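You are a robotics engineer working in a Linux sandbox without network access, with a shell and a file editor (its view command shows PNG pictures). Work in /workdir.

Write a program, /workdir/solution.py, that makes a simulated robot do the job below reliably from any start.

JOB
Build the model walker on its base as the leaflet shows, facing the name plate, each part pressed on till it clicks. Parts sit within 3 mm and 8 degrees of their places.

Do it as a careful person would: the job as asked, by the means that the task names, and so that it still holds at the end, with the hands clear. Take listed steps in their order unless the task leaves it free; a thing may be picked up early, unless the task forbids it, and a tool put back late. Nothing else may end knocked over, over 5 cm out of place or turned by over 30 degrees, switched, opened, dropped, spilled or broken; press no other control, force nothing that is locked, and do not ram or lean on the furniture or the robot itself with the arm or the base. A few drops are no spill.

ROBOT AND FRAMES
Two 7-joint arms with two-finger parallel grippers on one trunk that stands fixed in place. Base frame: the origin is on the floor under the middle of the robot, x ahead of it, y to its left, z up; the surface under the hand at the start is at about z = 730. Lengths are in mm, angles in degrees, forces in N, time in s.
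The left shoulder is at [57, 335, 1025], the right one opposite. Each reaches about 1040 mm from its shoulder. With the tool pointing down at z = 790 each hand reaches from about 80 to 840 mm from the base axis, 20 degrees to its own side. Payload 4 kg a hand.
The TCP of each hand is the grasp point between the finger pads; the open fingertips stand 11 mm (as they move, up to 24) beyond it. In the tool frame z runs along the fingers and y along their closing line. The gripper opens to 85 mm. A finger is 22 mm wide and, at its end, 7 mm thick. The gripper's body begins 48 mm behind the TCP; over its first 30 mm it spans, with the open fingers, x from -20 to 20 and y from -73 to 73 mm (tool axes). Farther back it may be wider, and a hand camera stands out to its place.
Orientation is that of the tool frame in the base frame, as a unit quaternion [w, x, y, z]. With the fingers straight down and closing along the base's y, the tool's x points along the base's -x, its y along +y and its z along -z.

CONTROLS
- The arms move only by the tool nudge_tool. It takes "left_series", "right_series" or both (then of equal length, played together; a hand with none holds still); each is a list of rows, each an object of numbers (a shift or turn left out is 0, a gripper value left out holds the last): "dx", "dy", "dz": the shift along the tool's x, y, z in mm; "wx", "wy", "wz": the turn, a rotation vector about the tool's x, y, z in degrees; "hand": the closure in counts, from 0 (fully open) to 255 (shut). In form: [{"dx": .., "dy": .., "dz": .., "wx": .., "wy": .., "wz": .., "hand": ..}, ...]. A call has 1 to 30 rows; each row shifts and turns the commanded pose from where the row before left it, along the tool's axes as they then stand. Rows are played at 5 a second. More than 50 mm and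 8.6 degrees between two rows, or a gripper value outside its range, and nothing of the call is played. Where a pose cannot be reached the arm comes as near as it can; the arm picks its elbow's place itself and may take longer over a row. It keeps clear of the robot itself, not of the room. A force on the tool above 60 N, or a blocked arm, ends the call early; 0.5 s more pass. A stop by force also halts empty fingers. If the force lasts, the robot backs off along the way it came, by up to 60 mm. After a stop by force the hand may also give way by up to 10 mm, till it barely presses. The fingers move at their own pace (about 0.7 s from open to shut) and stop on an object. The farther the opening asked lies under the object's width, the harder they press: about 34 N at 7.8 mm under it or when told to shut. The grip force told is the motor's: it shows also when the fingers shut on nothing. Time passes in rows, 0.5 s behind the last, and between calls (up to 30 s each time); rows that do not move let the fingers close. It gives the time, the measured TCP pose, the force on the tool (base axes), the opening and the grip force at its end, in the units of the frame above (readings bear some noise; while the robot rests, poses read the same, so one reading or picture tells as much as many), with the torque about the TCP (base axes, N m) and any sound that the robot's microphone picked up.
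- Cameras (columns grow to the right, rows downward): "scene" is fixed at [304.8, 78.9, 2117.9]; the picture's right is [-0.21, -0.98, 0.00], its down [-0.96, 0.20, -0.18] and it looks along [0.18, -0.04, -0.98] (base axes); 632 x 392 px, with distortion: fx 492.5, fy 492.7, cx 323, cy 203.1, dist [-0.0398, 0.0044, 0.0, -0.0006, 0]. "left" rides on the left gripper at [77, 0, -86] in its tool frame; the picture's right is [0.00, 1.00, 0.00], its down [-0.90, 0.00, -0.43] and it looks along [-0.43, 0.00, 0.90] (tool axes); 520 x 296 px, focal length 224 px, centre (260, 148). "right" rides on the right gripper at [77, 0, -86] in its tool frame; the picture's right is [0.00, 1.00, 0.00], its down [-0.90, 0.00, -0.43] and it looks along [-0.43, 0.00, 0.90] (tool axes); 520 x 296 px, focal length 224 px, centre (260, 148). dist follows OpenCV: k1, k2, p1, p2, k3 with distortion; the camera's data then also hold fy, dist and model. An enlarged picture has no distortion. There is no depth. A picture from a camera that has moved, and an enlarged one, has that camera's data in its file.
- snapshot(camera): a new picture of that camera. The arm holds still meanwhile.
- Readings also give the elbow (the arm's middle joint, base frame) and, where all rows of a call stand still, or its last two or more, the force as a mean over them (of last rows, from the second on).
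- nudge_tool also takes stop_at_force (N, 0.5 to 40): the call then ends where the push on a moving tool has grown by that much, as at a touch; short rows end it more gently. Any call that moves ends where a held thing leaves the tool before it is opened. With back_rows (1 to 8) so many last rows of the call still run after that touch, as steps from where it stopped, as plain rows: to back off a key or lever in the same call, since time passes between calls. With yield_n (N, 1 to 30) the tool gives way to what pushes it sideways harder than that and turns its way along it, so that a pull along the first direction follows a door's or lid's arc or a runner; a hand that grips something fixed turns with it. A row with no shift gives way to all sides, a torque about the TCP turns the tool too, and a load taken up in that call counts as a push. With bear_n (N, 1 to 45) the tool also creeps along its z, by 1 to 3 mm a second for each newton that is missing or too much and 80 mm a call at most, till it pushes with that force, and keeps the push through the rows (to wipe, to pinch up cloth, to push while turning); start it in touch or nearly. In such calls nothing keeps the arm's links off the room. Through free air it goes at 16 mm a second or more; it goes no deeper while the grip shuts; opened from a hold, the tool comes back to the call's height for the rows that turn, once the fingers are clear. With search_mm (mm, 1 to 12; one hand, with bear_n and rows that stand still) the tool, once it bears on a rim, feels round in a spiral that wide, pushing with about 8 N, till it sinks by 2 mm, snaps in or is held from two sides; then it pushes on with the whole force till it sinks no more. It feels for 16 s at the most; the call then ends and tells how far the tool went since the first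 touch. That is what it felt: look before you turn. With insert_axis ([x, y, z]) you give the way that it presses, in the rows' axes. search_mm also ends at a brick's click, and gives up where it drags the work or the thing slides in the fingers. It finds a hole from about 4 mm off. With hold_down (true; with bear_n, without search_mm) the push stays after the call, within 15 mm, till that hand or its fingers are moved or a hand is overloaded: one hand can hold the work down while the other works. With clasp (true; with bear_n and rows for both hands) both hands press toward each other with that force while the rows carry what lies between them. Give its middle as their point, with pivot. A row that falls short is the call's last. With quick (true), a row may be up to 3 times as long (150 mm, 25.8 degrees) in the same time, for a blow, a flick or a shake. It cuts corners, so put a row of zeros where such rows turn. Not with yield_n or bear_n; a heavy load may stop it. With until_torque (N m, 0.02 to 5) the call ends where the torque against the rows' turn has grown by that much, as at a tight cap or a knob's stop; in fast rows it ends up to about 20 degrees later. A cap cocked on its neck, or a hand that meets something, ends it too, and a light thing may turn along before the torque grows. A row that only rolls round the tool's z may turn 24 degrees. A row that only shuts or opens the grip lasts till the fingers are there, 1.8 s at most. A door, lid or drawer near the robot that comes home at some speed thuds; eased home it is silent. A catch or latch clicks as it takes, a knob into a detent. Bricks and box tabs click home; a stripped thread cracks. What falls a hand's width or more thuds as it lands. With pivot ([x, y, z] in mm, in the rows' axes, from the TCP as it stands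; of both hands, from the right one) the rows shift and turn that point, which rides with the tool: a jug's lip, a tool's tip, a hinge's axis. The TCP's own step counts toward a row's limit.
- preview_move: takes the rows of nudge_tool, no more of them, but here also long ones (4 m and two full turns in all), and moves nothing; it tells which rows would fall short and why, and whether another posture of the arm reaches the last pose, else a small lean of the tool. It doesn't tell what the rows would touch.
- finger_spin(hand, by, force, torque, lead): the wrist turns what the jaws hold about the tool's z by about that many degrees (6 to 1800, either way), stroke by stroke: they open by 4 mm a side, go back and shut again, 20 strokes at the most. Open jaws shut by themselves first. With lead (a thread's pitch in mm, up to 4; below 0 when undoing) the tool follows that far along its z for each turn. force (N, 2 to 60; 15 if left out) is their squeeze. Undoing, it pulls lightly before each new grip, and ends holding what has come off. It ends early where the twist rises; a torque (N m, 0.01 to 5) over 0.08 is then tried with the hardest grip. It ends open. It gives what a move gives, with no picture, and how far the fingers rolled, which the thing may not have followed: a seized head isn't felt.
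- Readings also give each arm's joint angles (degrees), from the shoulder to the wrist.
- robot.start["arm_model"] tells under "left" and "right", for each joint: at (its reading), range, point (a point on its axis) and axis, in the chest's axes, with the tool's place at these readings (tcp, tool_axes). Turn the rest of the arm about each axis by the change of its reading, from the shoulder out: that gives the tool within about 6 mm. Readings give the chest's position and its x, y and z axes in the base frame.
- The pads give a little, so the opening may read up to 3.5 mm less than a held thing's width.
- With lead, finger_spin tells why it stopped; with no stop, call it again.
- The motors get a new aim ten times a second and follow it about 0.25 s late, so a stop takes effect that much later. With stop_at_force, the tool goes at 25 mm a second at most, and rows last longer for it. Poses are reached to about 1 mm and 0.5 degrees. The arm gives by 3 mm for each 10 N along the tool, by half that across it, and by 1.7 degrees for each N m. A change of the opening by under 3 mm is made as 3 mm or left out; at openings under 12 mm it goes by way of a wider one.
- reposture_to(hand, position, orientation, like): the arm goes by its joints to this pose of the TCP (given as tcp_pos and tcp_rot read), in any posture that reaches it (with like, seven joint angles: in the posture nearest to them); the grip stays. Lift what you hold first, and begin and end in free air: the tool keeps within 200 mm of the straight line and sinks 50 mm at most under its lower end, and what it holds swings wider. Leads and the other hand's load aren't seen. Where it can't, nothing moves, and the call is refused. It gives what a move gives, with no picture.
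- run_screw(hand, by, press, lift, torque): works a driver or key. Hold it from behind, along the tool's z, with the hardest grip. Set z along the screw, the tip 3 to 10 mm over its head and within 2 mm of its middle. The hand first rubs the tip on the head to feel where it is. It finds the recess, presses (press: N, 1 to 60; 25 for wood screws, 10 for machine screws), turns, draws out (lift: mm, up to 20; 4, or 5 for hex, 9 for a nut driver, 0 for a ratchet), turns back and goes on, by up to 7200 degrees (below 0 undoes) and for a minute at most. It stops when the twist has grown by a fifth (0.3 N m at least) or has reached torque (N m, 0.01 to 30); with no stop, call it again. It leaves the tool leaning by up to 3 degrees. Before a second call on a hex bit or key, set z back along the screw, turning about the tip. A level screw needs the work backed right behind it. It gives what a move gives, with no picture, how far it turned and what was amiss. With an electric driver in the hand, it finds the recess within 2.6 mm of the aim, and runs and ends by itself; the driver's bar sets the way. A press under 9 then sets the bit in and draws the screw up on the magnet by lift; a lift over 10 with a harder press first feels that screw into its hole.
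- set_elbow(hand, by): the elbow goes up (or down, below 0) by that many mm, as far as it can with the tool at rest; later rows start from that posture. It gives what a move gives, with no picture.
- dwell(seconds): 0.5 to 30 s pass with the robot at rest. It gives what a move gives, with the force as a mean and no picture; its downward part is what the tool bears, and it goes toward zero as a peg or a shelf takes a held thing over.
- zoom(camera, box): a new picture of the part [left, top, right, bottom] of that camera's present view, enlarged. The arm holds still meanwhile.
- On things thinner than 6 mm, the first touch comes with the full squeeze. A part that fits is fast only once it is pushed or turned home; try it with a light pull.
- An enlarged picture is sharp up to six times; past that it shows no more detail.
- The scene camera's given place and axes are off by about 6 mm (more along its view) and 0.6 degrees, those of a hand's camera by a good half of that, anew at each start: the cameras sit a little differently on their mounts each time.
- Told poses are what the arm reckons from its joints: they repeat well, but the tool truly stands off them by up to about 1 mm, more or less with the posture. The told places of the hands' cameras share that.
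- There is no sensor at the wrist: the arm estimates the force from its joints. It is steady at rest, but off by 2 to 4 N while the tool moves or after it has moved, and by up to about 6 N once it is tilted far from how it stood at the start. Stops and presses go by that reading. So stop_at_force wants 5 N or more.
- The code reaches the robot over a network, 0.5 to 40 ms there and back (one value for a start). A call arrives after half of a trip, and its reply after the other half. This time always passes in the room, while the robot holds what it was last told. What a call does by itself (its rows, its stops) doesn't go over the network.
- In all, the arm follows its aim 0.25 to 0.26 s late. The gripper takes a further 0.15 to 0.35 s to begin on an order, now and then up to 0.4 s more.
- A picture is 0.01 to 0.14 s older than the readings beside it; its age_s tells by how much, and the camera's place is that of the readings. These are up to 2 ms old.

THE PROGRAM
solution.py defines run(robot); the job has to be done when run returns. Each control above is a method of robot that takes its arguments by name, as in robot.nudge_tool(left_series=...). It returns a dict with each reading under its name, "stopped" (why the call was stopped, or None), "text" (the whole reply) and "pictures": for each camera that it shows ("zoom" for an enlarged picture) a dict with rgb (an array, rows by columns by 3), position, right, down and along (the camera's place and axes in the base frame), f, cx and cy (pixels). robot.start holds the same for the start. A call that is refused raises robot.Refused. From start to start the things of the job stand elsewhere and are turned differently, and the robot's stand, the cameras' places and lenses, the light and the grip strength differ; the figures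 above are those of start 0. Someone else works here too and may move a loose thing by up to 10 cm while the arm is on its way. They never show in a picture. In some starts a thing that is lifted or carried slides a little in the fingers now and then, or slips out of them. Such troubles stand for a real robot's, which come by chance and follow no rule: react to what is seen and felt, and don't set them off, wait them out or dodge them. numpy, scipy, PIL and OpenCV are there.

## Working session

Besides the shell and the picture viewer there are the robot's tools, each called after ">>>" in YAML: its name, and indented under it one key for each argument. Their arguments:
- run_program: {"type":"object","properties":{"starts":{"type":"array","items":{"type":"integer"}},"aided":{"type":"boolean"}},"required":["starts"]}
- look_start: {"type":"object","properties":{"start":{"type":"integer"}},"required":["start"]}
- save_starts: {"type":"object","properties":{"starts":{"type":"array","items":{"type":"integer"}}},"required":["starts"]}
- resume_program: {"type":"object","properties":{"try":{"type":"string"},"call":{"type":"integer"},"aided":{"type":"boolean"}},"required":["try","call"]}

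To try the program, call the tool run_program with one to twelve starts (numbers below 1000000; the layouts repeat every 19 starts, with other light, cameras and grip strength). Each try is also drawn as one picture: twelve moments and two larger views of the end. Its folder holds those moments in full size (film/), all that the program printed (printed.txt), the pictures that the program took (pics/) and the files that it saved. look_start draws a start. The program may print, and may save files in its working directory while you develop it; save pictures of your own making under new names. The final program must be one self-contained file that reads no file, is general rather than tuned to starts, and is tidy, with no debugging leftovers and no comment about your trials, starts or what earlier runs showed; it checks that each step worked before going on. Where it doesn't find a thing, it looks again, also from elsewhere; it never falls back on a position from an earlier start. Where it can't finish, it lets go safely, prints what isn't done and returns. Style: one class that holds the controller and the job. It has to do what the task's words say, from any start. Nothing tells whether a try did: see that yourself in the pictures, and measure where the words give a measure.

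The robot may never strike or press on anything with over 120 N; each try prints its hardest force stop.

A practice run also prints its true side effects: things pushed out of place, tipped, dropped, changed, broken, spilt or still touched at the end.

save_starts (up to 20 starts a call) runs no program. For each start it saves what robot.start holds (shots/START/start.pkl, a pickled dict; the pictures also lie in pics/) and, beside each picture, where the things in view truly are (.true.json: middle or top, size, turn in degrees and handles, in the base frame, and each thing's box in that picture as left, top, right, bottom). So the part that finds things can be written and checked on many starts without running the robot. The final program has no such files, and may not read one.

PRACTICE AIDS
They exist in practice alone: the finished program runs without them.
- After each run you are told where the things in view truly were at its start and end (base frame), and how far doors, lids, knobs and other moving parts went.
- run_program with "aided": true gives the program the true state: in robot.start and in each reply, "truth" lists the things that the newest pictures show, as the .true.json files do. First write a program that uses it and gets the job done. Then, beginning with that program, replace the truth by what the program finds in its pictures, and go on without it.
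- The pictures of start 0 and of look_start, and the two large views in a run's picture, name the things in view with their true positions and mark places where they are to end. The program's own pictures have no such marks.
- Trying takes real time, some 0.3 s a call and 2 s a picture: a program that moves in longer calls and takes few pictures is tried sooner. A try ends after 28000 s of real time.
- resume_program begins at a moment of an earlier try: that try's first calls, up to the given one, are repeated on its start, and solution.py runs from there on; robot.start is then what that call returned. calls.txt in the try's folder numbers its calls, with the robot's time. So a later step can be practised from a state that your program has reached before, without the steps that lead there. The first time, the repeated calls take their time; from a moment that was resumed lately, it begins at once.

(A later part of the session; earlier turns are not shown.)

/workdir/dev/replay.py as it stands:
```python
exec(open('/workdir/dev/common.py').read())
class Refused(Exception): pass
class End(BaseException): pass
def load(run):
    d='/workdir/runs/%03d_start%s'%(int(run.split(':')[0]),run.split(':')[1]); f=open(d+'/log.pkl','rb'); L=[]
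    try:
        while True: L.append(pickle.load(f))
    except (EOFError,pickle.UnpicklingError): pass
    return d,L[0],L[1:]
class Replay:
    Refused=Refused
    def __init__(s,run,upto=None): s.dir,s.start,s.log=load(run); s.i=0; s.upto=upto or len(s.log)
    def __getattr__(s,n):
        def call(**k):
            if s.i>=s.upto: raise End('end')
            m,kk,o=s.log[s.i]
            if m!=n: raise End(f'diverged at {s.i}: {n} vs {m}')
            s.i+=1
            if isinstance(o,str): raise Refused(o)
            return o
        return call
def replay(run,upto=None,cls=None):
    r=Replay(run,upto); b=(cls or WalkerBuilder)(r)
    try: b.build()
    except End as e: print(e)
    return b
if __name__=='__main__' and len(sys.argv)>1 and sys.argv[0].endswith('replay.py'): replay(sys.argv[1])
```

```bash
cd /workdir/dev; cat src/d_job.py
```

```text
# ---------------------------------------------------------------- the job

class WalkerBuilder:
    """Finds the kit's parts and presses them together. A step that goes wrong raises RuntimeError."""

    def __init__(self, robot):
        self.robot, self.reading = robot, robot.start
        self.parts = kit()
        self.built = ["base"]
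        self.shapes = {"walker": joined([self.parts["base"]]), **self.parts}
        self.poses = {}
        self.chains = {hand: chain_of(robot.start, hand) for hand in HANDS}
        self.aims = {hand: self.tool(hand) for hand in HANDS}
        self.cameras = {name: Record(first=picture, gains=white_balance(picture["rgb"]), correction=np.eye(4))
                        for name, picture in robot.start["pictures"].items()}
        for hand in HANDS:
            self.cameras[hand].mount = inv(self.tool(hand)) @ camera_pose(self.cameras[hand].first)
        self.hand = None
        self.held = None
        self.clicks = 0
        self.unchecked = False
        self.last_seen = {}
        self.unseen = []
        self.bad_grips = []
        self.askew = []
        self.rooms = [np.full(MAP_SIZE, TABLE + 125, np.float32)] * len(MARGINS)
        self.rim = self.bounds = None
        self.boldness = 0

    def say(self, text):
        print(f"{self.reading['time_s']:6.1f} s  {text}")

    # ------------------------------------------------------------ moving

    def tool(self, hand=None):
        w, *xyz = self.reading[f"{hand or self.hand}_tcp_rot"]
        return frame(self.reading[f"{hand or self.hand}_tcp_pos"], Rotation.from_quat([*xyz, w]).as_matrix())

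    def joints(self, hand=None):
        return np.array(self.reading[f"{hand or self.hand}_joint angles"])

    def gap(self):
        return self.reading[f"{self.hand}_finger_gap"]

    def lift_force(self):
        return self.reading[f"{self.hand}_wrist_force"][2]

    def rows(self, poses):
        steps = [untwist(inv(a) @ b) for a, b in zip([self.aims[self.hand], *poses], poses)]
        return [dict(zip(("dx", "dy", "dz", "wx", "wy", "wz"), map(float, step))) for step in steps]

    def nudge(self, rows, **options):
        self.reading = self.robot.nudge_tool(**{f"{self.hand}_series": rows}, **options)
        heard = self.reading.get("heard", "")
        self.clicks += "snap" in heard
        if heard not in ("", "snap"): self.say(f"heard {heard!r}")  #DEV
        if self.reading["stopped"] or "pop" in heard:
            self.aims[self.hand] = self.tool()
        self.unchecked |= "pop" in heard
        if self.held and self.gap() < 0.5 * self.held.width:
            name, self.held = self.held.name, None
            self.lose(name, self.tool()[:3, 3])
            raise RuntimeError(f"the {name} slipped out of the fingers")
        if "pop" in heard:
            raise RuntimeError("a joint has come apart")
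        return self.reading["stopped"]

    def play(self, poses, **options):
        """Take the working hand through the poses."""
        for first in range(0, len(poses), 30):
            batch = poses[first:first + 30]
            stopped = self.nudge(self.rows(batch), **options)
            if stopped:
                raise RuntimeError(f"the move was {stopped}")
            self.aims[self.hand] = batch[-1]

    def slide(self, goal, stride=20.0, **options):
        self.play(line(self.aims[self.hand], goal, stride), **options)

    def steer(self, goal):
        """Go to a near pose in free air, and learn how far pushing has made the robot's aim drift."""
        self.slide(goal)
        most = np.array([2.5, 2.5, 1])
        drift = np.clip((self.tool() - goal)[:3, 3], -most, most)
        turned = np.clip(untwist(inv(goal) @ self.tool()), -1.5, 1.5) * (0, 0, 0, 1, 1, 1)
        self.aims[self.hand] = shift(*0.6 * drift) @ goal @ twist(0.6 * turned)

    def set_gap(self, gap):
        self.nudge([{"hand": int(np.clip((85.2 - gap) * 3, 0, 255))}])

    def reachable(self, poses):
        """Ask the robot whether the hand could go through the poses."""
        poses = poses[::-1][::len(poses) // 30 + 1][::-1]
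        try:
            reply = self.robot.preview_move(**{f"{self.hand}_series": self.rows(poses)})
        except self.robot.Refused:
            return True
        return "fall short" not in reply["text"]

    def bulk(self):
        fingers = finger_points(self.gap(), self.gap())
        return bulk_of(fingers, self.parts[self.held.name], self.held.tool) if self.held else bulk_of(fingers)

    def raised(self, tools):
        """The tool poses, each lifted as far as it takes to keep the hand and its load clear of all things."""
        tools, ground = np.array(tools), self.ground(self.held.name if self.held else None)
        tools[:, 2, 3] += np.maximum(14 - clearance(ground.wide, tools, self.bulk()), 0)
        return tools

    @staticmethod
    def ways(chain, joints, start, goal, ground, bulk):
        """The routes between two tool poses that an arm can follow, each with the joints at its end."""
        for poses in routes(start, goal, ground.wide, bulk):
            after = follow(chain, joints, poses)
            if after is not None:
                yield poses, after

    def travel(self, goal):
        """Bring the working hand, with what it holds, over all things to a pose; tell whether there was a way."""
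        ground, start, bulk = self.ground(self.held.name if self.held else None), self.aims[self.hand], self.bulk()
        choices = [poses for poses, _ in self.ways(self.chains[self.hand], self.joints(), start, goal, ground, bulk)]
        if self.held and not choices:
            choices = routes(start, goal, ground.wide, bulk)
        for poses in choices:
            if not poses or self.reachable(poses):
                self.play(poses)
                if apart(self.tool(), goal)[0] > 8:
                    self.aims[self.hand] = self.tool()
                    raise RuntimeError("the hand fell short of its pose")
                return True
        return False

    def rise(self):
        """Draw the working hand up and toward its shoulder, well over all things on the table."""
        self.aims[self.hand] = now = self.tool()
        if now[2, 3] < TABLE + 250:
            back = unit(SHOULDER[:2] * (1, SIDE[self.hand]) - now[:2, 3]) * np.clip(now[0, 3] - 450, 0, 120)
            goal = shift(*back, TABLE + 265 - now[2, 3]) @ now
            if not self.travel(goal):
                self.slide(shift(z=TABLE + 215 - now[2, 3]) @ now, 40)
                self.slide(goal, 40)

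    def assume(self, joints):
        """Raise the working hand and put its arm into a known posture."""
        self.rise()
        pose = posture(self.chains[self.hand], joints)[0]
        *xyz, w = Rotation.from_matrix(pose[:3, :3]).as_quat().tolist()
        try:
            self.reading = self.robot.reposture_to(hand=self.hand, position=pose[:3, 3].tolist(),
                                                   orientation=[w, *xyz], like=joints.tolist())
        except self.robot.Refused as refusal:
            raise RuntimeError(f"the arm cannot change its posture: {refusal}") from refusal
        self.aims[self.hand] = self.tool() if self.reading["stopped"] else pose

    def park(self, hand, joints=PARKED):
        self.hand = hand
        self.assume(np.r_[joints[:6], np.clip(self.joints()[6], -120, 120)])

    def use(self, hand):
        """Make this the working hand, or none; the one that worked till now is parked."""
        if self.hand not in (None, hand):
            self.park(self.hand)
        self.hand = hand

    def go(self, goal):
        """Bring the empty working hand to a pose, if need be by way of its ready posture."""
        if not self.travel(goal):
            self.assume(READY)
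            if not self.travel(goal):
                raise RuntimeError("the hand finds no way to its pose")

    # ------------------------------------------------------------ looking

    def zoom(self, name, low, high):
        camera = self.cameras[name]
        size = np.array(camera.first["rgb"].shape[1::-1])
        half = size * np.clip(((high - low) / size).max(), 1 / 6, 1) / 2
        middle = np.clip((low + high) / 2, half, size - half)
        reply = self.robot.zoom(camera=name, box=np.rint(np.r_[middle - half, middle + half]).astype(int).tolist())
        return reply["pictures"]["zoom"]

    def pixels_of(self, name, pose, points):
        return project(Record(**lens_of(self.cameras[name].first), pose=pose), points)

    def look(self, points=None, margin=10.0):
        """A view from the working hand: of the room round the points, or else as wide as it can be."""
        camera = self.cameras[self.hand]
        if points is None:
            picture = self.robot.snapshot(camera=self.hand)["pictures"][self.hand]
        else:
            around = (points[:, None] + margin * np.r_[np.eye(3), -np.eye(3)]).reshape(-1, 3)
            pixels = self.pixels_of(self.hand, self.tool() @ camera.mount, around)
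            picture = self.zoom(self.hand, pixels.min(0), pixels.max(0))
        view = develop(picture, camera, self.rim)
        view.picture, view.tool = picture, camera_pose(picture) @ inv(camera.mount)
        view.hiding = [(finger_shape(self.gap()), view.tool)]
        return view

    def overview(self, low, high):
        """Enlarged views from the scene camera of the table between two corners, with the arms out of its sight."""
        camera = self.cameras["scene"]
        size = np.array(camera.first["rgb"].shape[1::-1])
        table = level_grid(low, ((high - low) / 10).astype(int) + 1, TABLE + 15, 10).reshape(-1, 3)
        pixels = np.clip(self.pixels_of("scene", camera_pose(camera.first) @ camera.correction, table), 0, size - 1)
        tile, corner = size / 3, pixels.min(0)
        tiles = np.unique(((pixels - corner) // (tile - 4)), axis=0) * (tile - 4) + corner - 2
        working, eye = self.hand, camera.first["position"]
        self.use(None)
        postures = {hand: min([PARKED, *DRAWN_BACK], key=lambda joints: table_hidden(self.chains[hand], joints, eye))
                    for hand in HANDS}
        in_the_way = [hand for hand in HANDS if postures[hand] is not PARKED]
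        for hand in in_the_way:
            self.park(hand, postures[hand])
        views = [develop(self.zoom("scene", at, at + tile), camera, self.rim) for at in tiles]
        for hand in in_the_way:
            self.park(hand)
        self.hand = working
        return views

    def others(self, name):
        """Shape and pose of every known thing but one."""
        carried = self.held and self.held.name not in self.built
        poses = {**self.poses, self.held.name: self.held_pose()} if carried else self.poses
        return [(self.shapes[other], pose) for other, pose in poses.items() if other != name]

    def lose(self, name, spot):
        self.poses.pop(name, None)
        self.last_seen[name] = spot

    def judge(self, view, name, pose, spread, axes=np.eye(4), others=None, reaches=(4, 2, 1)):
        """Fit a thing to a view: its pose, and a score that is over 1 where colours and edges agree with it."""
        others = self.others(name) if others is None else others
        pose, agree = fit([view], self.shapes[name], pose, spread, axes, others, reaches)
        return Record(pose=pose, score=overlap(view, self.shapes[name], pose, others) + 0.6 * agree)

    def levelled(self, name, pose):
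        """The pose laid exactly on the table, or None if it is no way for the thing to lie there."""
        shape = self.shapes[name]
        rest = max(shape.rests, key=lambda rest: rest[2, :3] @ pose[2, :3])
        turned = pose[:3, :3] @ rest[:3, :3].T
        yaw = np.degrees(np.arctan2(turned[1, 0] - turned[0, 1], turned[0, 0] + turned[1, 1]))
        level = turn("z", yaw) @ rest
        level = shift(*(apply(pose, shape.centre) - apply(level, shape.centre))[:2], TABLE) @ level
        distance, angle = apart(level, pose, shape.centre)
        return level if distance < 3 and angle < 5 else None

    def lay(self, name, pose):
        level = self.levelled(name, pose)
        self.poses[name] = pose if level is None else level

    def perch(self, name):
        """The pose of a part that stands on its peg and is not pressed down."""
        piece = self.parts[name]
        return shift(z=piece.peg_height - 3.5) @ self.poses["walker"] @ piece.seat

    def find_near(self, view, name, radius):
        """The best fit of a thing that lies as it was last seen, but may be shifted and turned on the table."""
        shape, level = self.shapes[name], self.levelled(name, self.poses[name])
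        pose, spread = (self.poses[name], ANYHOW) if level is None else (level, ON_TABLE)
        if name == "walker":
            pose, spread = upright(pose), STANDING
        elif max(apart(pose, self.perch(name))) < 15:
            return self.judge(view, name, self.perch(name), IN_JOINT, reaches=(7, 4, 2, 1))
        spot = apply(pose, shape.centre)[:2]
        found = search([view], shape, [shift(*-spot, -TABLE) @ pose], spot, radius)
        guesses = [pose] + [guess for score, guess in found[:4] if score > found[0][0] - 0.15]
        return best_of([self.judge(view, name, guess, spread) for guess in guesses])

    def survey(self):
        """Find the base, the parts and the leaflet in the scene camera's pictures."""
        self.rim = table_rim(develop(self.cameras["scene"].first, self.cameras["scene"]))
        low, high = WORK_AREA
        views = self.overview(low, high + (100, 0))
        patches = blobs(views, low, high, (1, 1, 1, 0))
        self.poses = {}
        for laid_out in (True, False):
            offers = []
            for name, piece in self.parts.items():
                for spot, area in patches:
                    if name not in self.poses and (area > 6000) == (name == "base"):
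                        found = search(views, piece, piece.rests[:1] if laid_out else piece.rests, spot, 14)
                        offers += [(score, name, pose) for score, pose in found[:1] if score > 0.72]
            for _, name, pose in sorted(offers, key=lambda offer: (offer[1] == "head", -offer[0])):
                spot = apply(pose, self.parts[name].centre)
                gaps = [norm((apply(at, shape.shell) - spot)[:, :2], axis=1).min() for shape, at in self.others(name)]
                if name not in self.poses and min(gaps, default=np.inf) > 6:
                    self.poses[name] = pose
        if "base" not in self.poses:
            raise RuntimeError("the base is not to be seen")
        self.unseen = [name for name in self.parts if name not in self.poses]
        self.poses["walker"] = self.poses.pop("base")
        self.mark_room(views)
        return views

    def mark_room(self, views):
        """Map what stands round the kit, for each set of margins."""
        points = np.vstack([apply(pose, shape.corners) for shape, pose in self.others(None)])
        leaflet = leaflet_foot(views, self.others(None))
< truncated lines 299-313 >
...hape.rests, spot, 12 + np.sqrt(area) / 3, floor)]
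        results = []
        for _, guess, spread in sorted(found, key=lambda item: -item[0])[:16]:
            spot = apply(guess, shape.centre)
            view = min(views, key=lambda view: abs(project(view, spot) / view.size - 0.5).max())
            results.append(self.judge(view, name, guess, spread))
        return best_of(results)

    def look_round(self, name, spot, area, sides):
        """Fits of a thing within an area to the hand's views of a spot, from up to so many sides."""
        results, spot, distance = [], np.r_[np.clip(spot[:2], *area), TABLE], 170
        if name == "walker":
            distance += self.shapes[name].corners[:, 2].max()
            self.slide(shift(z=max(TABLE + distance - 80 - self.tool()[2, 3], 0)) @ self.aims[self.hand], 40)
        window = np.clip([spot[:2] - 170, spot[:2] + 170], *area)
        for goal in self.raised(self.viewpoints(spot, distance)):
            if len(results) < sides and best_of(results).score < SURE and self.travel(goal):
                self.robot.dwell(seconds=1)
                results.append(self.find_anywhere([self.look(spot[None], 130)], name, *window))
                self.say(f"  from the hand: {results[-1].score:.2f}")  #DEV
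        return results

    def relocate(self, name, spot, least=0.8):
        """Find a thing that is not where it was: from over that spot, from the scene camera, from all over the kit."""
        self.say(f"looking for the {name}")
        area = WORK_AREA if name in self.unseen else np.add(self.bounds, [[-130], [130]])
        results = self.look_round(name, spot, area, 4)
        if best_of(results).score < SURE:
            results.append(self.find_anywhere(self.overview(*area), name, *area))
            self.say(f"  from the scene: {results[-1].score:.2f}")  #DEV
        xs, ys = np.linspace(area[0] + 130, area[1] - 130, 3).T
        for spot in [(x, y) for y in ys[::-SIDE[self.hand]] for x in xs]:
            if best_of(results).score < SURE:
                self.use(self.hand if self.held else "left" if spot[1] > 0 else "right")
                results += self.look_round(name, spot, area, 1)
        best = best_of(results)
        if best.score < least:
            raise RuntimeError(f"the {name} is nowhere to be seen")
        self.poses[name] = best.pose
        self.say(f"  the {name} is at {apply(best.pose, self.shapes[name].centre).round()} up {best.pose[2, :3].round(2)}")  #DEV

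    def viewpoints(self, target, distance, lean=None):
        """Tool poses that aim the working hand at a point from its shoulder's side, rolled to four sides."""
        toward = SHOULDER[:2] * (1, SIDE[self.hand]) - target[:2]
        lean = np.clip((norm(toward) - 480) / 9, 0, 32) if lean is None else lean
        heading = np.degrees(np.arctan2(toward[1], toward[0]))
        return [frame(target) @ turn("z", heading) @ turn("y", lean - 180) @ shift(z=-distance) @ turn("z", roll)
                for roll in (180, 90, 0, -90)]

    def calibrate(self):
        """Measure the base from several sides, and with it how the working hand's camera sits and sees colours."""
        camera, base, views = self.cameras[self.hand], self.shapes["walker"], []
        self.set_gap(85)
        self.assume(READY)
        for goal in self.viewpoints(apply(self.poses["walker"], (0, 0, 14)), 105):
            if not self.travel(goal):
                continue
            if not views:
                camera.gains = white_balance(self.look().picture["rgb"])
            view = self.look(apply(self.poses["walker"], base.corners), 12 if views else 30)
            result = self.find_near(view, "walker", 12 if views else 36)
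            if result.score < 0.9:
                raise RuntimeError("the base is not where it was seen")
            self.poses["walker"] = result.pose
            views.append(view)
        if len(views) < 3:
            raise RuntimeError("the base cannot be seen from enough sides")
        pose, agree = fit(views, base, self.poses["walker"], STANDING, reaches=(9, 5, 3, 1.5, 1),
                          mount=(4, 4, 4, 0.5, 0.5, 0.5))
        camera.correction = inv(camera_pose(views[0].picture)) @ views[0].pose
        self.poses["walker"] = pose
        soil = sample(views[0].rgb, project(views[0], apply(pose, level_grid((-36, -36), (25, 25), 14, 3))))
        soil = np.median(soil, (0, 1))
        camera.gains[1] *= 1 + np.clip((hue_of(soil) - SOIL_HUE) * (soil[0] - soil[2]) / soil[1], -0.05, 0.05)
        self.say(f"{self.hand} camera is off by {untwist(camera.correction).round(1)}, edges agree {agree:.2f}")  #DEV
        if agree < 0.35:
            camera.correction = np.eye(4)
            raise RuntimeError("the views of the base do not agree")

    # ------------------------------------------------------------ planning

    def ground(self, without):
        """Height maps of all but one thing: a close one for the fingers and a wide one for the rest of the hand."""
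        points = {name: apply(pose, self.shapes[name].shell) for name, pose in self.poses.items() if name != without}
        walker = points.pop("walker", np.zeros((0, 3)))
        loose, margins = np.vstack([walker[:0], *points.values()]), MARGINS[self.boldness]
        close = np.max([self.rooms[self.boldness], stamp(walker, 2), stamp(loose, margins.fingers)], 0)
        return Record(close=close, wide=cv2.dilate(close, np.ones((2 * margins.hand + 1,) * 2)), spare=margins.hand - 1)

    def free_spots(self, piece, ground):
        """Up to two places among the parts where one can be set down."""
        free = np.zeros(MAP_SIZE, np.uint8)
        (x0, y0), (x1, y1) = [(corner - MAP_CORNER).astype(int) for corner in self.bounds]
        free[x0:x1, y0:y1] = 1
        xs, ys = np.indices(MAP_SIZE) + MAP_CORNER[:, None, None]
        free[(xs - self.rim[0, 3]) * self.rim[0, 0] + (ys - self.rim[1, 3]) * self.rim[1, 0] < 10] = 0
        inside = cv2.distanceTransform(free, cv2.DIST_L2, 5)
        clear = cv2.distanceTransform((ground.close < TABLE + 1).astype(np.uint8), cv2.DIST_L2, 5)
        worth = np.minimum(clear, 90) - 0.1 * abs(xs - 540) - 0.04 * abs(ys)
        worth[(inside < piece.radius) | (clear < piece.radius + 5)] = -np.inf
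        spots = []
        while len(spots) < 2 and np.isfinite(worth.max()):
            spots.append(np.unravel_index(worth.argmax(), worth.shape) + MAP_CORNER)
            worth[np.hypot(xs - spots[-1][0], ys - spots[-1][1]) < 130] = -np.inf
        return spots

    @staticmethod
    def useful_grips(families, stances, slack):
        """Of each direction of reach, the best grips that leave the fingers room in two of the stances."""
        grips = []
        for family in families:
            gap = min(family.width + slack, 85)
            fingers = finger_points(family.width, gap)
            costs = []
            for pose, heights in stances:
                tools = pose @ family.tools
                if tools[0, 2, 2] < -0.3:
                    room = clearance(heights, tools, fingers)
                    costs.append(np.where(room > 1.5, family.costs + (np.maximum(4 - room, 0) / 4) ** 2, np.inf))
            pairs = [a + b for i, a in enumerate(costs) for b in costs[i:]]
            for i in {pair.argmin() for pair in pairs if np.isfinite(pair.min())}:
                grips += [Record(tool=family.tools[i] @ turn("z", roll), cost=family.costs[i], width=family.width,
                                 gap=gap, fingers=fingers, standoff=family.depths[i] + 18, firm=family.firm)
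                          for roll in (0, 180)]
        return grips

    @staticmethod
    def place_costs(pose, grips, ground, seated):
        """For each hand and grip, how awkward it is to hold the part at this pose."""
        tools = pose @ np.array([grip.tool for grip in grips])
        lean = np.degrees(np.arccos(np.clip(-tools[:, 2, 2], -1, 1)))
        gaze = np.degrees(np.arccos(np.clip(-tools[:, 2, :3] @ LINE_OF_SIGHT, -1, 1)))
        cost = (lean / 30) ** 2 + (gaze / 42) ** 4 if seated else (lean / 60) ** 2 + (gaze / 75) ** 4
        cost += np.array([grip.cost for grip in grips]) * (2 if seated else 0.5)
        costs = np.array([cost + reach_cost(hand, tools, 40 if seated else 25) for hand in HANDS])
        costs[:, (lean > 72) | np.array([seated and not grip.firm for grip in grips])] = np.inf
        live = np.nonzero(np.isfinite(costs).any(0))[0]
        for i, room in zip(live, clearance(ground.wide, tools[live], HAND_POINTS)):
            if room < ground.spare or clearance(ground.close, tools[i], grips[i].fingers) < 1.4:
                costs[:, i] = np.inf
        return costs

    def waiting_pose(self, name, target, seated):
        """Where a carried part stops to be looked at, before it goes down to the target."""
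        return shift(z=10) @ (target @ self.parts[name].hover if seated else shift(z=8) @ target)

    def rehearse(self, name, move, joints, start, ground, crowded):
        """Whether an arm that starts so can fetch the part, bring it to the move's target and draw back."""
        chain, grip = self.chains[move.hand], move.grip
        grasp, release = move.source @ grip.tool, move.target @ grip.tool
        approach, retreat = [pose @ shift(z=-grip.standoff) for pose in (grasp, release)]
        waiting = self.waiting_pose(name, move.target, move.seated) @ grip.tool
        passes = np.array(line(grasp, approach, 6) + line(release, retreat, 6))
        if clearance(ground.close, passes, grip.fingers).min() < 1:
            return False
        laden = bulk_of(grip.fingers, self.parts[name], grip.tool)
        for _, joints in self.ways(chain, joints, start, approach, crowded, bulk_of(grip.fingers)):
            joints = follow(chain, joints, [grasp])
            if joints is not None:
                for _, joints in self.ways(chain, joints, grasp, waiting, ground, laden):
                    if follow(chain, joints, [shift(z=-6) @ release, release, retreat]) is not None:
                        return True
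        return False

    def look_closer(self, name):
        """Measure a part and its neighbours from the nearer hand, so that narrower margins will do."""
        spot = apply(self.poses[name], self.parts[name].centre)
        self.use("left" if spot[1] > 0 else "right")
        self.assume(READY)
        if not any(self.travel(goal) for goal in self.raised(self.viewpoints(spot, 170))):
            return
        for other, pose in list(self.poses.items()):
            if other != "walker" and norm(apply(pose, self.parts[other].centre) - spot) < 130:
                result = self.find_near(self.look(apply(pose, self.parts[other].corners), 24), other, 24)
                self.say(f"  closer {other} {result.score:.2f} {np.round(apart(pose, result.pose, self.parts[other].centre), 1)}")  #DEV
                if result.score > LIKELY:
                    self.lay(other, result.pose)
                elif other == name:
                    self.relocate(name, spot)

    def plan(self, name):
        """The next move for a part, with as wide margins as allow one."""
        for self.boldness in range(len(MARGINS)):
            for widely in (False, True):
                moves = self.cheapest_moves(name, widely)
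                if moves:
                    moves[0].chain = moves  #DEV
                    return moves[0]
            if self.boldness == 0:
                self.look_closer(name)
        raise RuntimeError(f"there is no way to bring the {name} to its seat")

    def cheapest_moves(self, name, widely):
        """The cheapest chain of moves that takes a part to its seat, or None. Between moves it rests on the table.

        A wide search also tries the part's handles and all its ways to lie square.
        """
        piece, ground, crowded = self.parts[name], self.ground(name), self.ground(None)
        now, seat = self.poses[name], self.poses["walker"] @ piece.seat
        nearest = [max(piece.rests, key=lambda rest: rest[2, :3] @ up) for up in (now[2, :3], (0, 0, 1))]
        rests = [rest for rest in piece.rests if any(rest is other for other in nearest)
                 or widely and abs(rest[2, :3]).max() > 0.94]
        flat = np.full(MAP_SIZE, TABLE, np.float32)
        stances = [(now, ground.close), (seat, ground.close), *[(shift(500, 0, TABLE) @ rest, flat) for rest in rests]]
        families = grips_of(piece, [*piece.pinches, *piece.handles * widely])
        grips = self.useful_grips(families, stances, MARGINS[self.boldness].slack)
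        for grip in grips:
            grip.cost += sum(1.5 for other, tool in self.bad_grips if other == name and apart(tool, grip.tool)[1] < 8)
        places = [now, *[shift(*spot, TABLE) @ turn("z", yaw) @ rest for spot in self.free_spots(piece, ground)
                         for rest in rests for yaw in range(0, 360, 60 if widely else 30)], seat]
        costs = np.array([self.place_costs(pose, grips, ground, pose is seat) for pose in places], np.float32)
        turns = np.array([[apart(a, b)[1] for b in places] for a in places], np.float32)
        fares = 3 + turns / 300 + np.diag(np.full(len(places), np.inf))
        totals = costs[:, None] + costs[None] + fares[..., None, None].astype(np.float32)
        totals[0] += 0.6 * np.array([hand != self.hand for hand in HANDS])[:, None]
        tried = {}
        for _ in range(60):
            edges = totals.min((2, 3))
            remaining = np.r_[np.full(len(places) - 1, np.inf), 0]
            for _ in range(4):
                remaining[1:-1] = (edges + remaining).min(1)[1:-1]
            if not np.isfinite((edges[0] + remaining).min()):
                break
            at, moves = 0, []
            while at < len(places) - 1:
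                to = (edges[at] + remaining).argmin()
                arm_number, grip_number = np.unravel_index(totals[at, to].argmin(), totals.shape[2:])
                key = at, to, arm_number, grip_number
                move = Record(hand=HANDS[arm_number], grip=grips[grip_number], source=places[at], target=places[to],
                              seated=places[to] is seat, afresh=False)
                if key not in tried:
                    move.afresh = at > 0 or not self.rehearse(name, move, self.joints(move.hand),
                                                              self.aims[move.hand], ground, crowded)
                    tried[key] = move
                    if move.afresh and not self.rehearse(name, move, READY, posture(self.chains[move.hand], READY)[0],
                                                         ground, crowded):
                        totals[key] = np.inf
                        totals[at, :, arm_number, grip_number] += 0.5
                        totals[:, to, arm_number, grip_number] += 0.5
                        break
                moves.append(tried[key])
                at = to
            else:
                return moves
        return None
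```

```bash
cd /workdir/dev; sed -n 295,316p src/d_job.py; cat mk.sh
```

```text
    def mark_room(self, views):
        """Map what stands round the kit, for each set of margins."""
        points = np.vstack([apply(pose, shape.corners) for shape, pose in self.others(None)])
        leaflet = leaflet_foot(views, self.others(None))
        self.say(f"leaflet {leaflet}")  #DEV
        self.rooms = [surroundings(points, leaflet, margins.free) for margins in MARGINS]
        self.bounds = points.min(0)[:2], points.max(0)[:2]

    def find_anywhere(self, views, name, low, high):
        """The best fit of a thing that may lie any way up between two corners, on the table or on the base."""
        shape, found = self.shapes[name], []
        masked = [without(view, self.others(name)) for view in views]
        for spot, area in blobs(masked, low, high, (0, 1, 0, 0) if name == "walker" else (1, 0, 1, 1)):
            places = [(TABLE, ON_TABLE)]
            if name != "walker" and norm(spot - self.poses["walker"][:2, 3]) < 85:
                places += [(TABLE + 7, ANYHOW), (TABLE + 14, ANYHOW)]
            for floor, spread in places:
                found += [(score, guess, spread)
                          for score, guess in search(masked, shape, shape.rests, spot, 12 + np.sqrt(area) / 3, floor)]
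        results = []
        for _, guess, spread in sorted(found, key=lambda item: -item[0])[:16]:
            spot = apply(guess, shape.centre)
#!/bin/sh
cd /workdir/dev
if [ "$1" = final ]; then cat src/[a-z]_*.py | grep -v '#DEV$' > ../solution.py; else cat src/[a-z]_*.py rec.py > ../solution.py; fi
python3 -m py_compile ../solution.py; rm -rf ../__pycache__; wc -l ../solution.py
```

>>> run_program:
  starts: [1021,2003,1013]

```text
start 1021: the program ran to its end; ended at 590 s after 484 calls; force stops 0; side effects: none; picture: runs/037_start1021/film.png
truly, at the start (base frame, mm): model base middle [727.0, -17.0, 741.0], turned 45.0 degrees; bent model leg middle [545.0, 272.0, 740.0], turned -105.0 degrees; straight model leg middle [738.0, 191.0, 740.0], turned -103.0 degrees; model hip block middle [452.0, 16.0, 742.0], turned -92.0 degrees; model torso middle [626.0, 127.0, 755.0], turned -153.0 degrees; claw arm middle [553.0, -18.0, 745.0], turned 21.0 degrees; lamp arm middle [463.0, 264.0, 742.0], turned -70.0 degrees; model head middle [637.0, 229.0, 740.0], turned -121.0 degrees; blue patch lead middle [504.0, 386.0, 733.0]; blue plug middle [596.0, 365.0, 736.0], turned -90.0 degrees; blue plug middle [596.0, 407.0, 736.0], turned -90.0 degrees; yellow patch lead middle [504.0, 478.0, 733.0]; yellow plug middle [596.0, 457.0, 736.0], turned -90.0 degrees; black piano key middle [527.0, -246.0, 744.0], turned -93.0 degrees; yellow plug middle [596.0, 499.0, 736.0], turned -90.0 degrees; a piano key middle [509.0, -298.0, 738.0], turned -92.0 degrees
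truly, at the end (base frame, mm): model base middle [727.0, -18.0, 741.0], turned 45.0 degrees; bent model leg middle [721.0, -42.0, 784.0], turned 45.0 degrees; straight model leg middle [735.0, 4.0, 784.0], turned 45.0 degrees; model hip block middle [729.0, -19.0, 826.0], turned 45.0 degrees; model torso middle [726.0, -16.0, 855.0], turned 45.0 degrees; claw arm middle [708.0, -57.0, 843.0], turned 44.0 degrees; lamp arm middle [765.0, 4.0, 843.0], turned 46.0 degrees; model head middle [728.0, -18.0, 882.0], turned 45.0 degrees; f piano key middle [509.0, -454.0, 738.0], turned -92.0 degrees; low c piano key middle [509.0, -506.0, 738.0], turned -87.0 degrees; high c piano key middle [509.0, -402.0, 738.0], turned -87.0 degrees; d piano key middle [509.0, -350.0, 738.0], turned -89.0 degrees; a piano key middle [509.0, -298.0, 738.0], turned -92.0 degrees; black piano key middle [527.0, -246.0, 744.0], turned -93.0 degrees; keybed frame middle [689.0, -480.0, 747.0], turned -90.0 degrees; patch synth middle [731.0, 570.0, 780.0], turned -90.0 degrees
 589.5 s  the walker is built

start 2003: the program ran to its end; ended at 594 s after 458 calls; force stops 0; side effects: none; picture: runs/037_start2003/film.png
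truly, at the start (base frame, mm): model base middle [591.0, 95.0, 741.0], turned -57.0 degrees; bent model leg middle [534.0, -60.0, 740.0], turned 160.0 degrees; straight model leg middle [748.0, 213.0, 740.0], turned 61.0 degrees; model hip block middle [418.0, -158.0, 742.0], turned -103.0 degrees; model torso middle [731.0, -172.0, 755.0], turned -57.0 degrees; claw arm middle [627.0, -238.0, 745.0], turned -125.0 degrees; lamp arm middle [753.0, 59.0, 742.0], turned -35.0 degrees; model head middle [449.0, 21.0, 740.0], turned 157.0 degrees; blue patch lead middle [454.0, 286.0, 733.0]; blue plug middle [546.0, 265.0, 736.0], turned -90.0 degrees; blue plug middle [546.0, 307.0, 736.0], turned -90.0 degrees; yellow patch lead middle [454.0, 378.0, 733.0]; yellow plug middle [546.0, 357.0, 736.0], turned -90.0 degrees; black piano key middle [478.0, -346.0, 744.0], turned -93.0 degrees; yellow plug middle [546.0, 399.0, 736.0], turned -90.0 degrees; black piano key middle [638.0, -331.0, 744.0], turned -93.0 degrees
truly, at the end (base frame, mm): model base middle [591.0, 95.0, 741.0], turned -57.0 degrees; bent model leg middle [569.0, 106.0, 784.0], turned -58.0 degrees; straight model leg middle [611.0, 83.0, 784.0], turned -57.0 degrees; model hip block middle [589.0, 94.0, 827.0], turned -58.0 degrees; model torso middle [593.0, 96.0, 856.0], turned -57.0 degrees; claw arm middle [556.0, 122.0, 843.0], turned -56.0 degrees; lamp arm middle [603.0, 53.0, 843.0], turned -57.0 degrees; model head middle [589.0, 94.0, 883.0], turned -57.0 degrees; d piano key middle [459.0, -450.0, 738.0], turned -89.0 degrees; high c piano key middle [459.0, -502.0, 738.0], turned -87.0 degrees; white patch lead middle [454.0, 471.0, 733.0]; a piano key middle [459.0, -398.0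, 738.0], turned -92.0 degrees; f piano key middle [459.0, -554.0, 738.0], turned -92.0 degrees; yellow patch lead middle [454.0, 378.0, 733.0]; black piano key middle [478.0, -346.0, 744.0], turned -93.0 degrees; white plug middle [546.0, 491.0, 736.0], turned -90.0 degrees
 481.6 s  trouble: the hand fell short of its pose
 593.8 s  the walker is built

start 1013: the program ran to its end; ended at 576 s after 455 calls; force stops 0; side effects: none; picture: runs/037_start1013/film.png
truly, at the start (base frame, mm): model base middle [610.0, 111.0, 741.0], turned -99.0 degrees; bent model leg middle [457.0, 46.0, 740.0], turned -28.0 degrees; straight model leg middle [728.0, 117.0, 740.0], turned -103.0 degrees; model hip block middle [487.0, 159.0, 742.0], turned 124.0 degrees; model torso middle [640.0, -111.0, 755.0], turned -179.0 degrees; claw arm middle [487.0, 249.0, 745.0], turned -109.0 degrees; lamp arm middle [615.0, 280.0, 742.0], turned -130.0 degrees; model head middle [739.0, 296.0, 740.0], turned -67.0 degrees; black piano key middle [478.0, -246.0, 744.0], turned -93.0 degrees; black piano key middle [638.0, -231.0, 744.0], turned -93.0 degrees; blue plug middle [546.0, 365.0, 736.0], turned -90.0 degrees; black piano key middle [628.0, -273.0, 744.0], turned -86.0 degrees; blue plug middle [546.0, 407.0, 736.0], turned -90.0 degrees; blue patch lead middle [454.0, 386.0, 733.0]; a piano key middle [459.0, -298.0, 738.0], turned -92.0 degrees; yellow plug middle [546.0, 457.0, 736.0], turned -90.0 degrees
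truly, at the end (base frame, mm): model base middle [610.0, 112.0, 741.0], turned -99.0 degrees; bent model leg middle [601.0, 135.0, 783.0], turned -99.0 degrees; straight model leg middle [617.0, 90.0, 784.0], turned -99.0 degrees; model hip block middle [608.0, 112.0, 827.0], turned -100.0 degrees; model torso middle [612.0, 112.0, 856.0], turned -97.0 degrees; claw arm middle [601.0, 156.0, 843.0], turned -99.0 degrees; lamp arm middle [592.0, 73.0, 843.0], turned -99.0 degrees; model head middle [608.0, 112.0, 883.0], turned -99.0 degrees; f piano key middle [459.0, -454.0, 738.0], turned -92.0 degrees; low c piano key middle [459.0, -506.0, 738.0], turned -87.0 degrees; high c piano key middle [459.0, -402.0, 738.0], turned -87.0 degrees; blue patch lead middle [454.0, 386.0, 733.0]; yellow plug middle [546.0, 457.0, 736.0], turned -90.0 degrees; d piano key middle [459.0, -350.0, 738.0], turned -89.0 degrees; blue plug middle [546.0, 407.0, 736.0], turned -90.0 degrees; blue plug middle [546.0, 365.0, 736.0], turned -90.0 degrees
 124.9 s  trouble: the bent leg slipped out of the fingers
 126.0 s  looking for the bent leg
 149.8 s  trouble: the bent leg slipped out of the fingers
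 150.9 s  looking for the bent leg
 575.5 s  the walker is built
```

```bash
cd /workdir/dev; cat judge.py; cat <<E | OMP_NUM_THREADS=1 python3 judge.py
1021 727,-18,741,45 721,-42,784,45 735,4,784,45 729,-19,826,45 726,-16,855,45 708,-57,843,44 765,4,843,46 728,-18,882,45
2003 591,95,741,-57 569,106,784,-58 611,83,784,-57 589,94,827,-58 593,96,856,-57 556,122,843,-56 603,53,843,-57 589,94,883,-57
1013 610,112,741,-99 601,135,783,-99 617,90,784,-99 608,112,827,-100 612,112,856,-97 601,156,843,-99 592,73,843,-99 608,112,883,-99
E
grep -n -B14 -A14 "fell short" /workdir/runs/037_start2003/say.txt | cut -c1-220
```

```text
# stdin lines: start  then 8 groups x,y,z,yaw (base, bent, straight, hip, torso, claw, lamp, head)
exec(open('/workdir/dev/common.py').read())
K=kit(); BIAS={'lamp arm':np.array([-1.2,0,0])*0,'claw arm':np.zeros(3)}
allE=[]
for l in sys.stdin:
    w=l.split()
    if not w: continue
    G=np.array([[float(v) for v in g.split(',')] for g in w[1:]]); B=shift(*G[0,:2],730)@turn('z',G[0,3]); E=[]
    for n,g in zip(list(K)[1:],G[1:]):
        V=np.vstack([b.corners for b in K[n].bodies]); e=apply(inv(B),g[:3])-apply(K[n].seat,(V.min(0)+V.max(0))/2)
        E.append([*e,(g[3]-G[0,3]+180)%360-180])
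    E=np.array(E); allE.append(E); d=norm(E[:,:3],axis=1)
    print(w[0],'max %.1f mm (%s) %d deg |'%(d.max(),list(K)[1+d.argmax()],abs(E[:,3]).max()),d.round(1))
print('mean',np.mean(allE,0).round(1).tolist())
1021 max 1.1 mm (claw arm) 1 deg | [0.5 0.6 0.9 0.9 1.1 0.9 0.9]
2003 max 1.3 mm (head) 1 deg | [0.7 0.4 0.7 0.6 0.4 0.8 1.3]
1013 max 1.1 mm (head) 2 deg | [0.8 0.6 0.6 0.7 1.1 0.8 1.1]
mean [[-0.2, 0.4, 0.1, -0.3], [-0.1, -0.0, 0.4, 0.0], [0.3, -0.3, 0.2, -0.7], [0.2, -0.1, 0.2, 0.7], [0.4, -0.2, 0.2, 0.0], [-0.2, 0.2, 0.2, 0.3], [0.3, -0.6, 0.2, 0.0]]
111- 420.5 s    aside [0. 0.] air [0.3 0.4 7.9] landed [ 0.   0.5 -0.1]
112- 420.5 s  the claw arm is pressed home
113- 420.5 s    footing 0.86 plate 17 changed [ 0.7 -0.  -0. ]
114- 420.5 s    square [ 0.9  1.5 -0.4] 2.1 force [1.7, 0.3, 3.1]
115- 421.6 s    square [0.1 0.8 0.1] 0.2 force [0.5, 2.6, 1.5]
116- 422.4 s    square [-0.2  0.5  0.1] 0.1 force [1.2, 2.7, 3.0]
117- 424.6 s    footing 0.78 plate 37 changed [ 0.   0.2 -1.7]
118- 424.6 s      claw arm 0.71 [ 1.  -1.9  0.6  1.   1.1  2.6] misfit 2.5
119- 424.6 s  lamp arm: left 12>60 w22, left 15>15 w22
120- 451.2 s    sight 1.47 moved [3.1 4.5]
121- 452.6 s    sight 1.46 moved [0.5 0.9]
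122- 456.2 s    gap 22.3 of 22, force 28.8 off [-0.   0.8 -0.3  0.1 -0.2  0.1]
123- 461.5 s    held 1.26 1.34 fast changed [ 0.3  0.3  0.3  0.   0.  -0. ]
124- 472.2 s  lamp arm: left 15>15 w22
125: 481.6 s  trouble: the hand fell short of its pose
126- 482.7 s  lamp arm: left 1>1 w22
127- 493.1 s    sight 1.47 moved [1.  1.4]
128- 494.4 s    sight 1.48 moved [0.5 0.4]
129- 497.6 s    gap 22.0 of 22, force 28.8 off [-0.  -0.  -0.4 -0.1  0.1 -0.3]
130- 501.9 s    walker 1.25 changed [-0.5 -0.5  0.   0.   0.   1.6]
131- 501.9 s    play 0.79 [-0.  -0.1  0.6] turned [ 1.7 -0.3 -0.1]
132- 501.9 s    held 1.15 1.41 LOOSE changed [ 0.7 -0.5 -0.7 -0.4 -4.9 -0.5]
133- 505.5 s    held 1.39 1.40 fast changed [ 0.  0.  0. -0.  0.  0.]
134- 516.8 s    push 7.8/2/-0.3 6.6/4/-0.2 6.2/6/-0.4 5.9/7/-0.4 4.7/8/0.1 3.7/10/0.2 3.2/13/0.6 3.0/14/0.7 -0.4/13/1.3 click
135- 517.7 s    aside [0. 0.] air [-0.1  0.2  9. ] landed [-0.   1.6  0.4]
136- 517.7 s  the lamp arm is pressed home
137- 517.7 s    footing 0.74 plate 63 changed [-1.   1.4 -0.6]
138- 517.7 s    square [-0.5  0.8  0.8] 1.9 force [0.6, 0.7, 0.9]
139- 518.8 s    square [ 0.4 -0.   0.6] 0.2 force [-1.0, 1.1, 0.9]
```

View /workdir/runs/037_start1021/film.png

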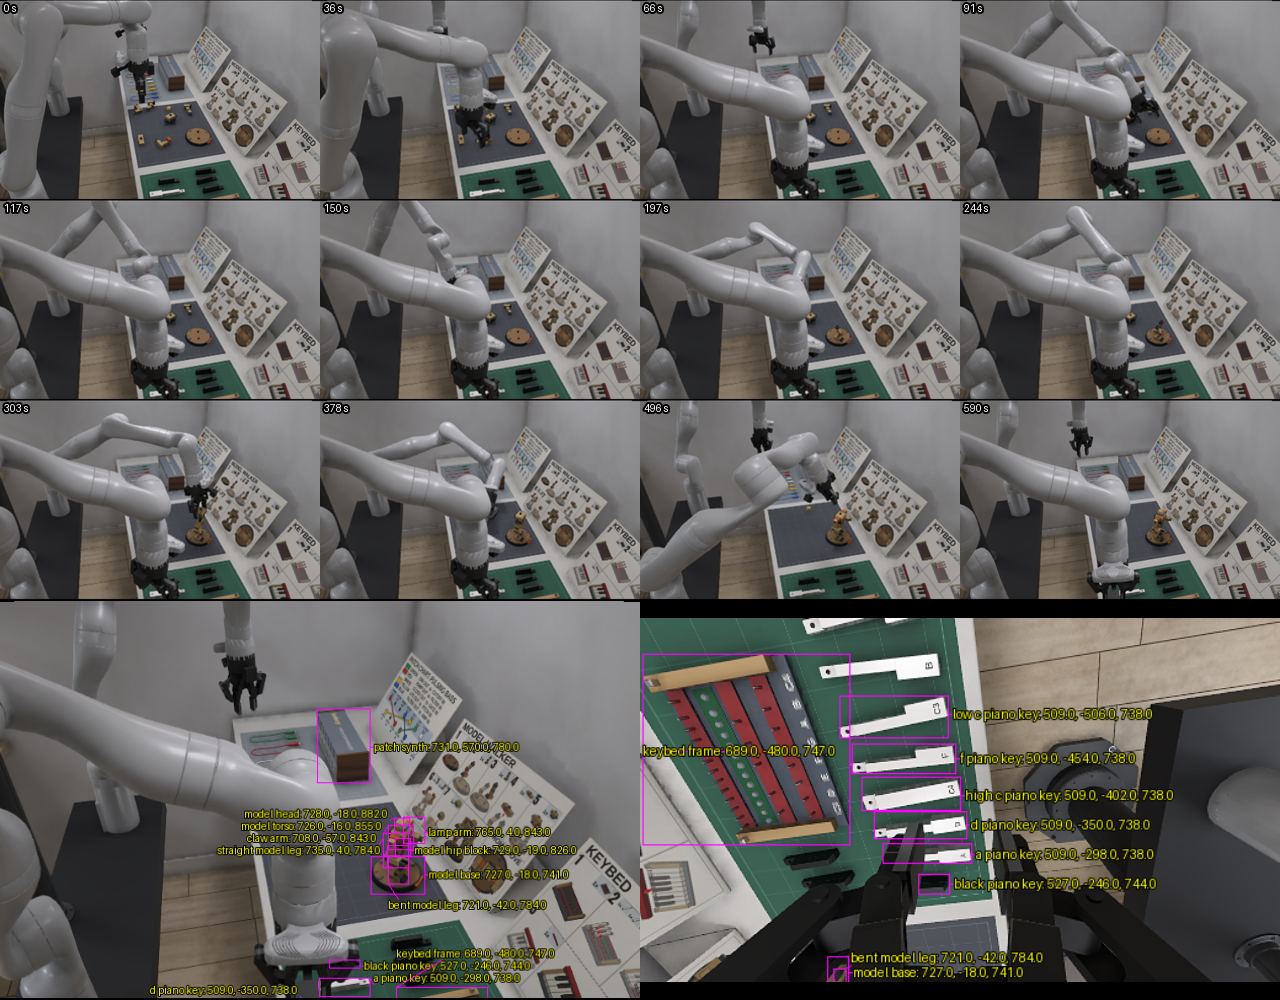

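```bash
cd /workdir/dev; cat calls.py | head -40; OMP_NUM_THREADS=1 python3 calls.py 037:2003 468 494 2>&1 | cut -c1-260
```

```text
exec(open('/workdir/dev/replay.py').read())
d,st,L=load(sys.argv[1]); t0,t1=float(sys.argv[2]),float(sys.argv[3]); t=0; pics=[]
for i,(n,k,o) in enumerate(L):
    if isinstance(o,dict) and 'time_s' in o: t=o['time_s']
    if t0<=t<=t1 and n!='preview_move':
        h='left' if 'left_series' in k or k.get('hand')=='left' else 'right'
        if isinstance(o,str): print(i+1,n,o[:100]); continue
        if n in('zoom','snapshot'):
            print(i+1,n,k); pics.append(list(o['pictures'].values())[0]['rgb'][...,::-1]); continue
        print(i+1,t,n[:5],h[0],len(k.get(h+'_series',[])),{a:b for a,b in k.items() if 'series' not in a and a not in('insert_axis','position','orientation','like','hand')} or '',o[h+'_tcp_pos'],o[h+'_wrist_force'],o[h+'_moment'],o[h+'_finger_gap'],o.get('heard',''),(o['stopped'] or '')[:200])
if pics: tiles([(255*(p/255.)**.75).astype('u1') for p in pics],'/workdir/dev/o.png',2)
362 472.2 nudge l 3  [510.5, -56.8, 804.8] [0.2, -0.2, -1.1] [-0.25, -0.22, -0.2] 34.5  
364 481.6 nudge l 25  [574.6, -56.9, 834.5] [0.6, 0.0, 0.6] [0.07, 0.06, 0.12] 34.5  
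365 482.7 nudge l 3  [582.3, -57.5, 863.0] [0.5, 1.1, -0.9] [-0.32, 0.01, 0.08] 34.5  
367 491.9 nudge l 23  [546.9, -56.4, 841.6] [1.9, 0.6, -1.0] [-0.31, 0.16, -0.07] 34.5  
368 493.1 nudge l 1  [545.9, -56.7, 841.2] [1.7, 0.5, -1.5] [-0.26, 0.17, 0.01] 38.3  
369 zoom {'camera': 'left', 'box': [165, 103, 338, 202]}
```

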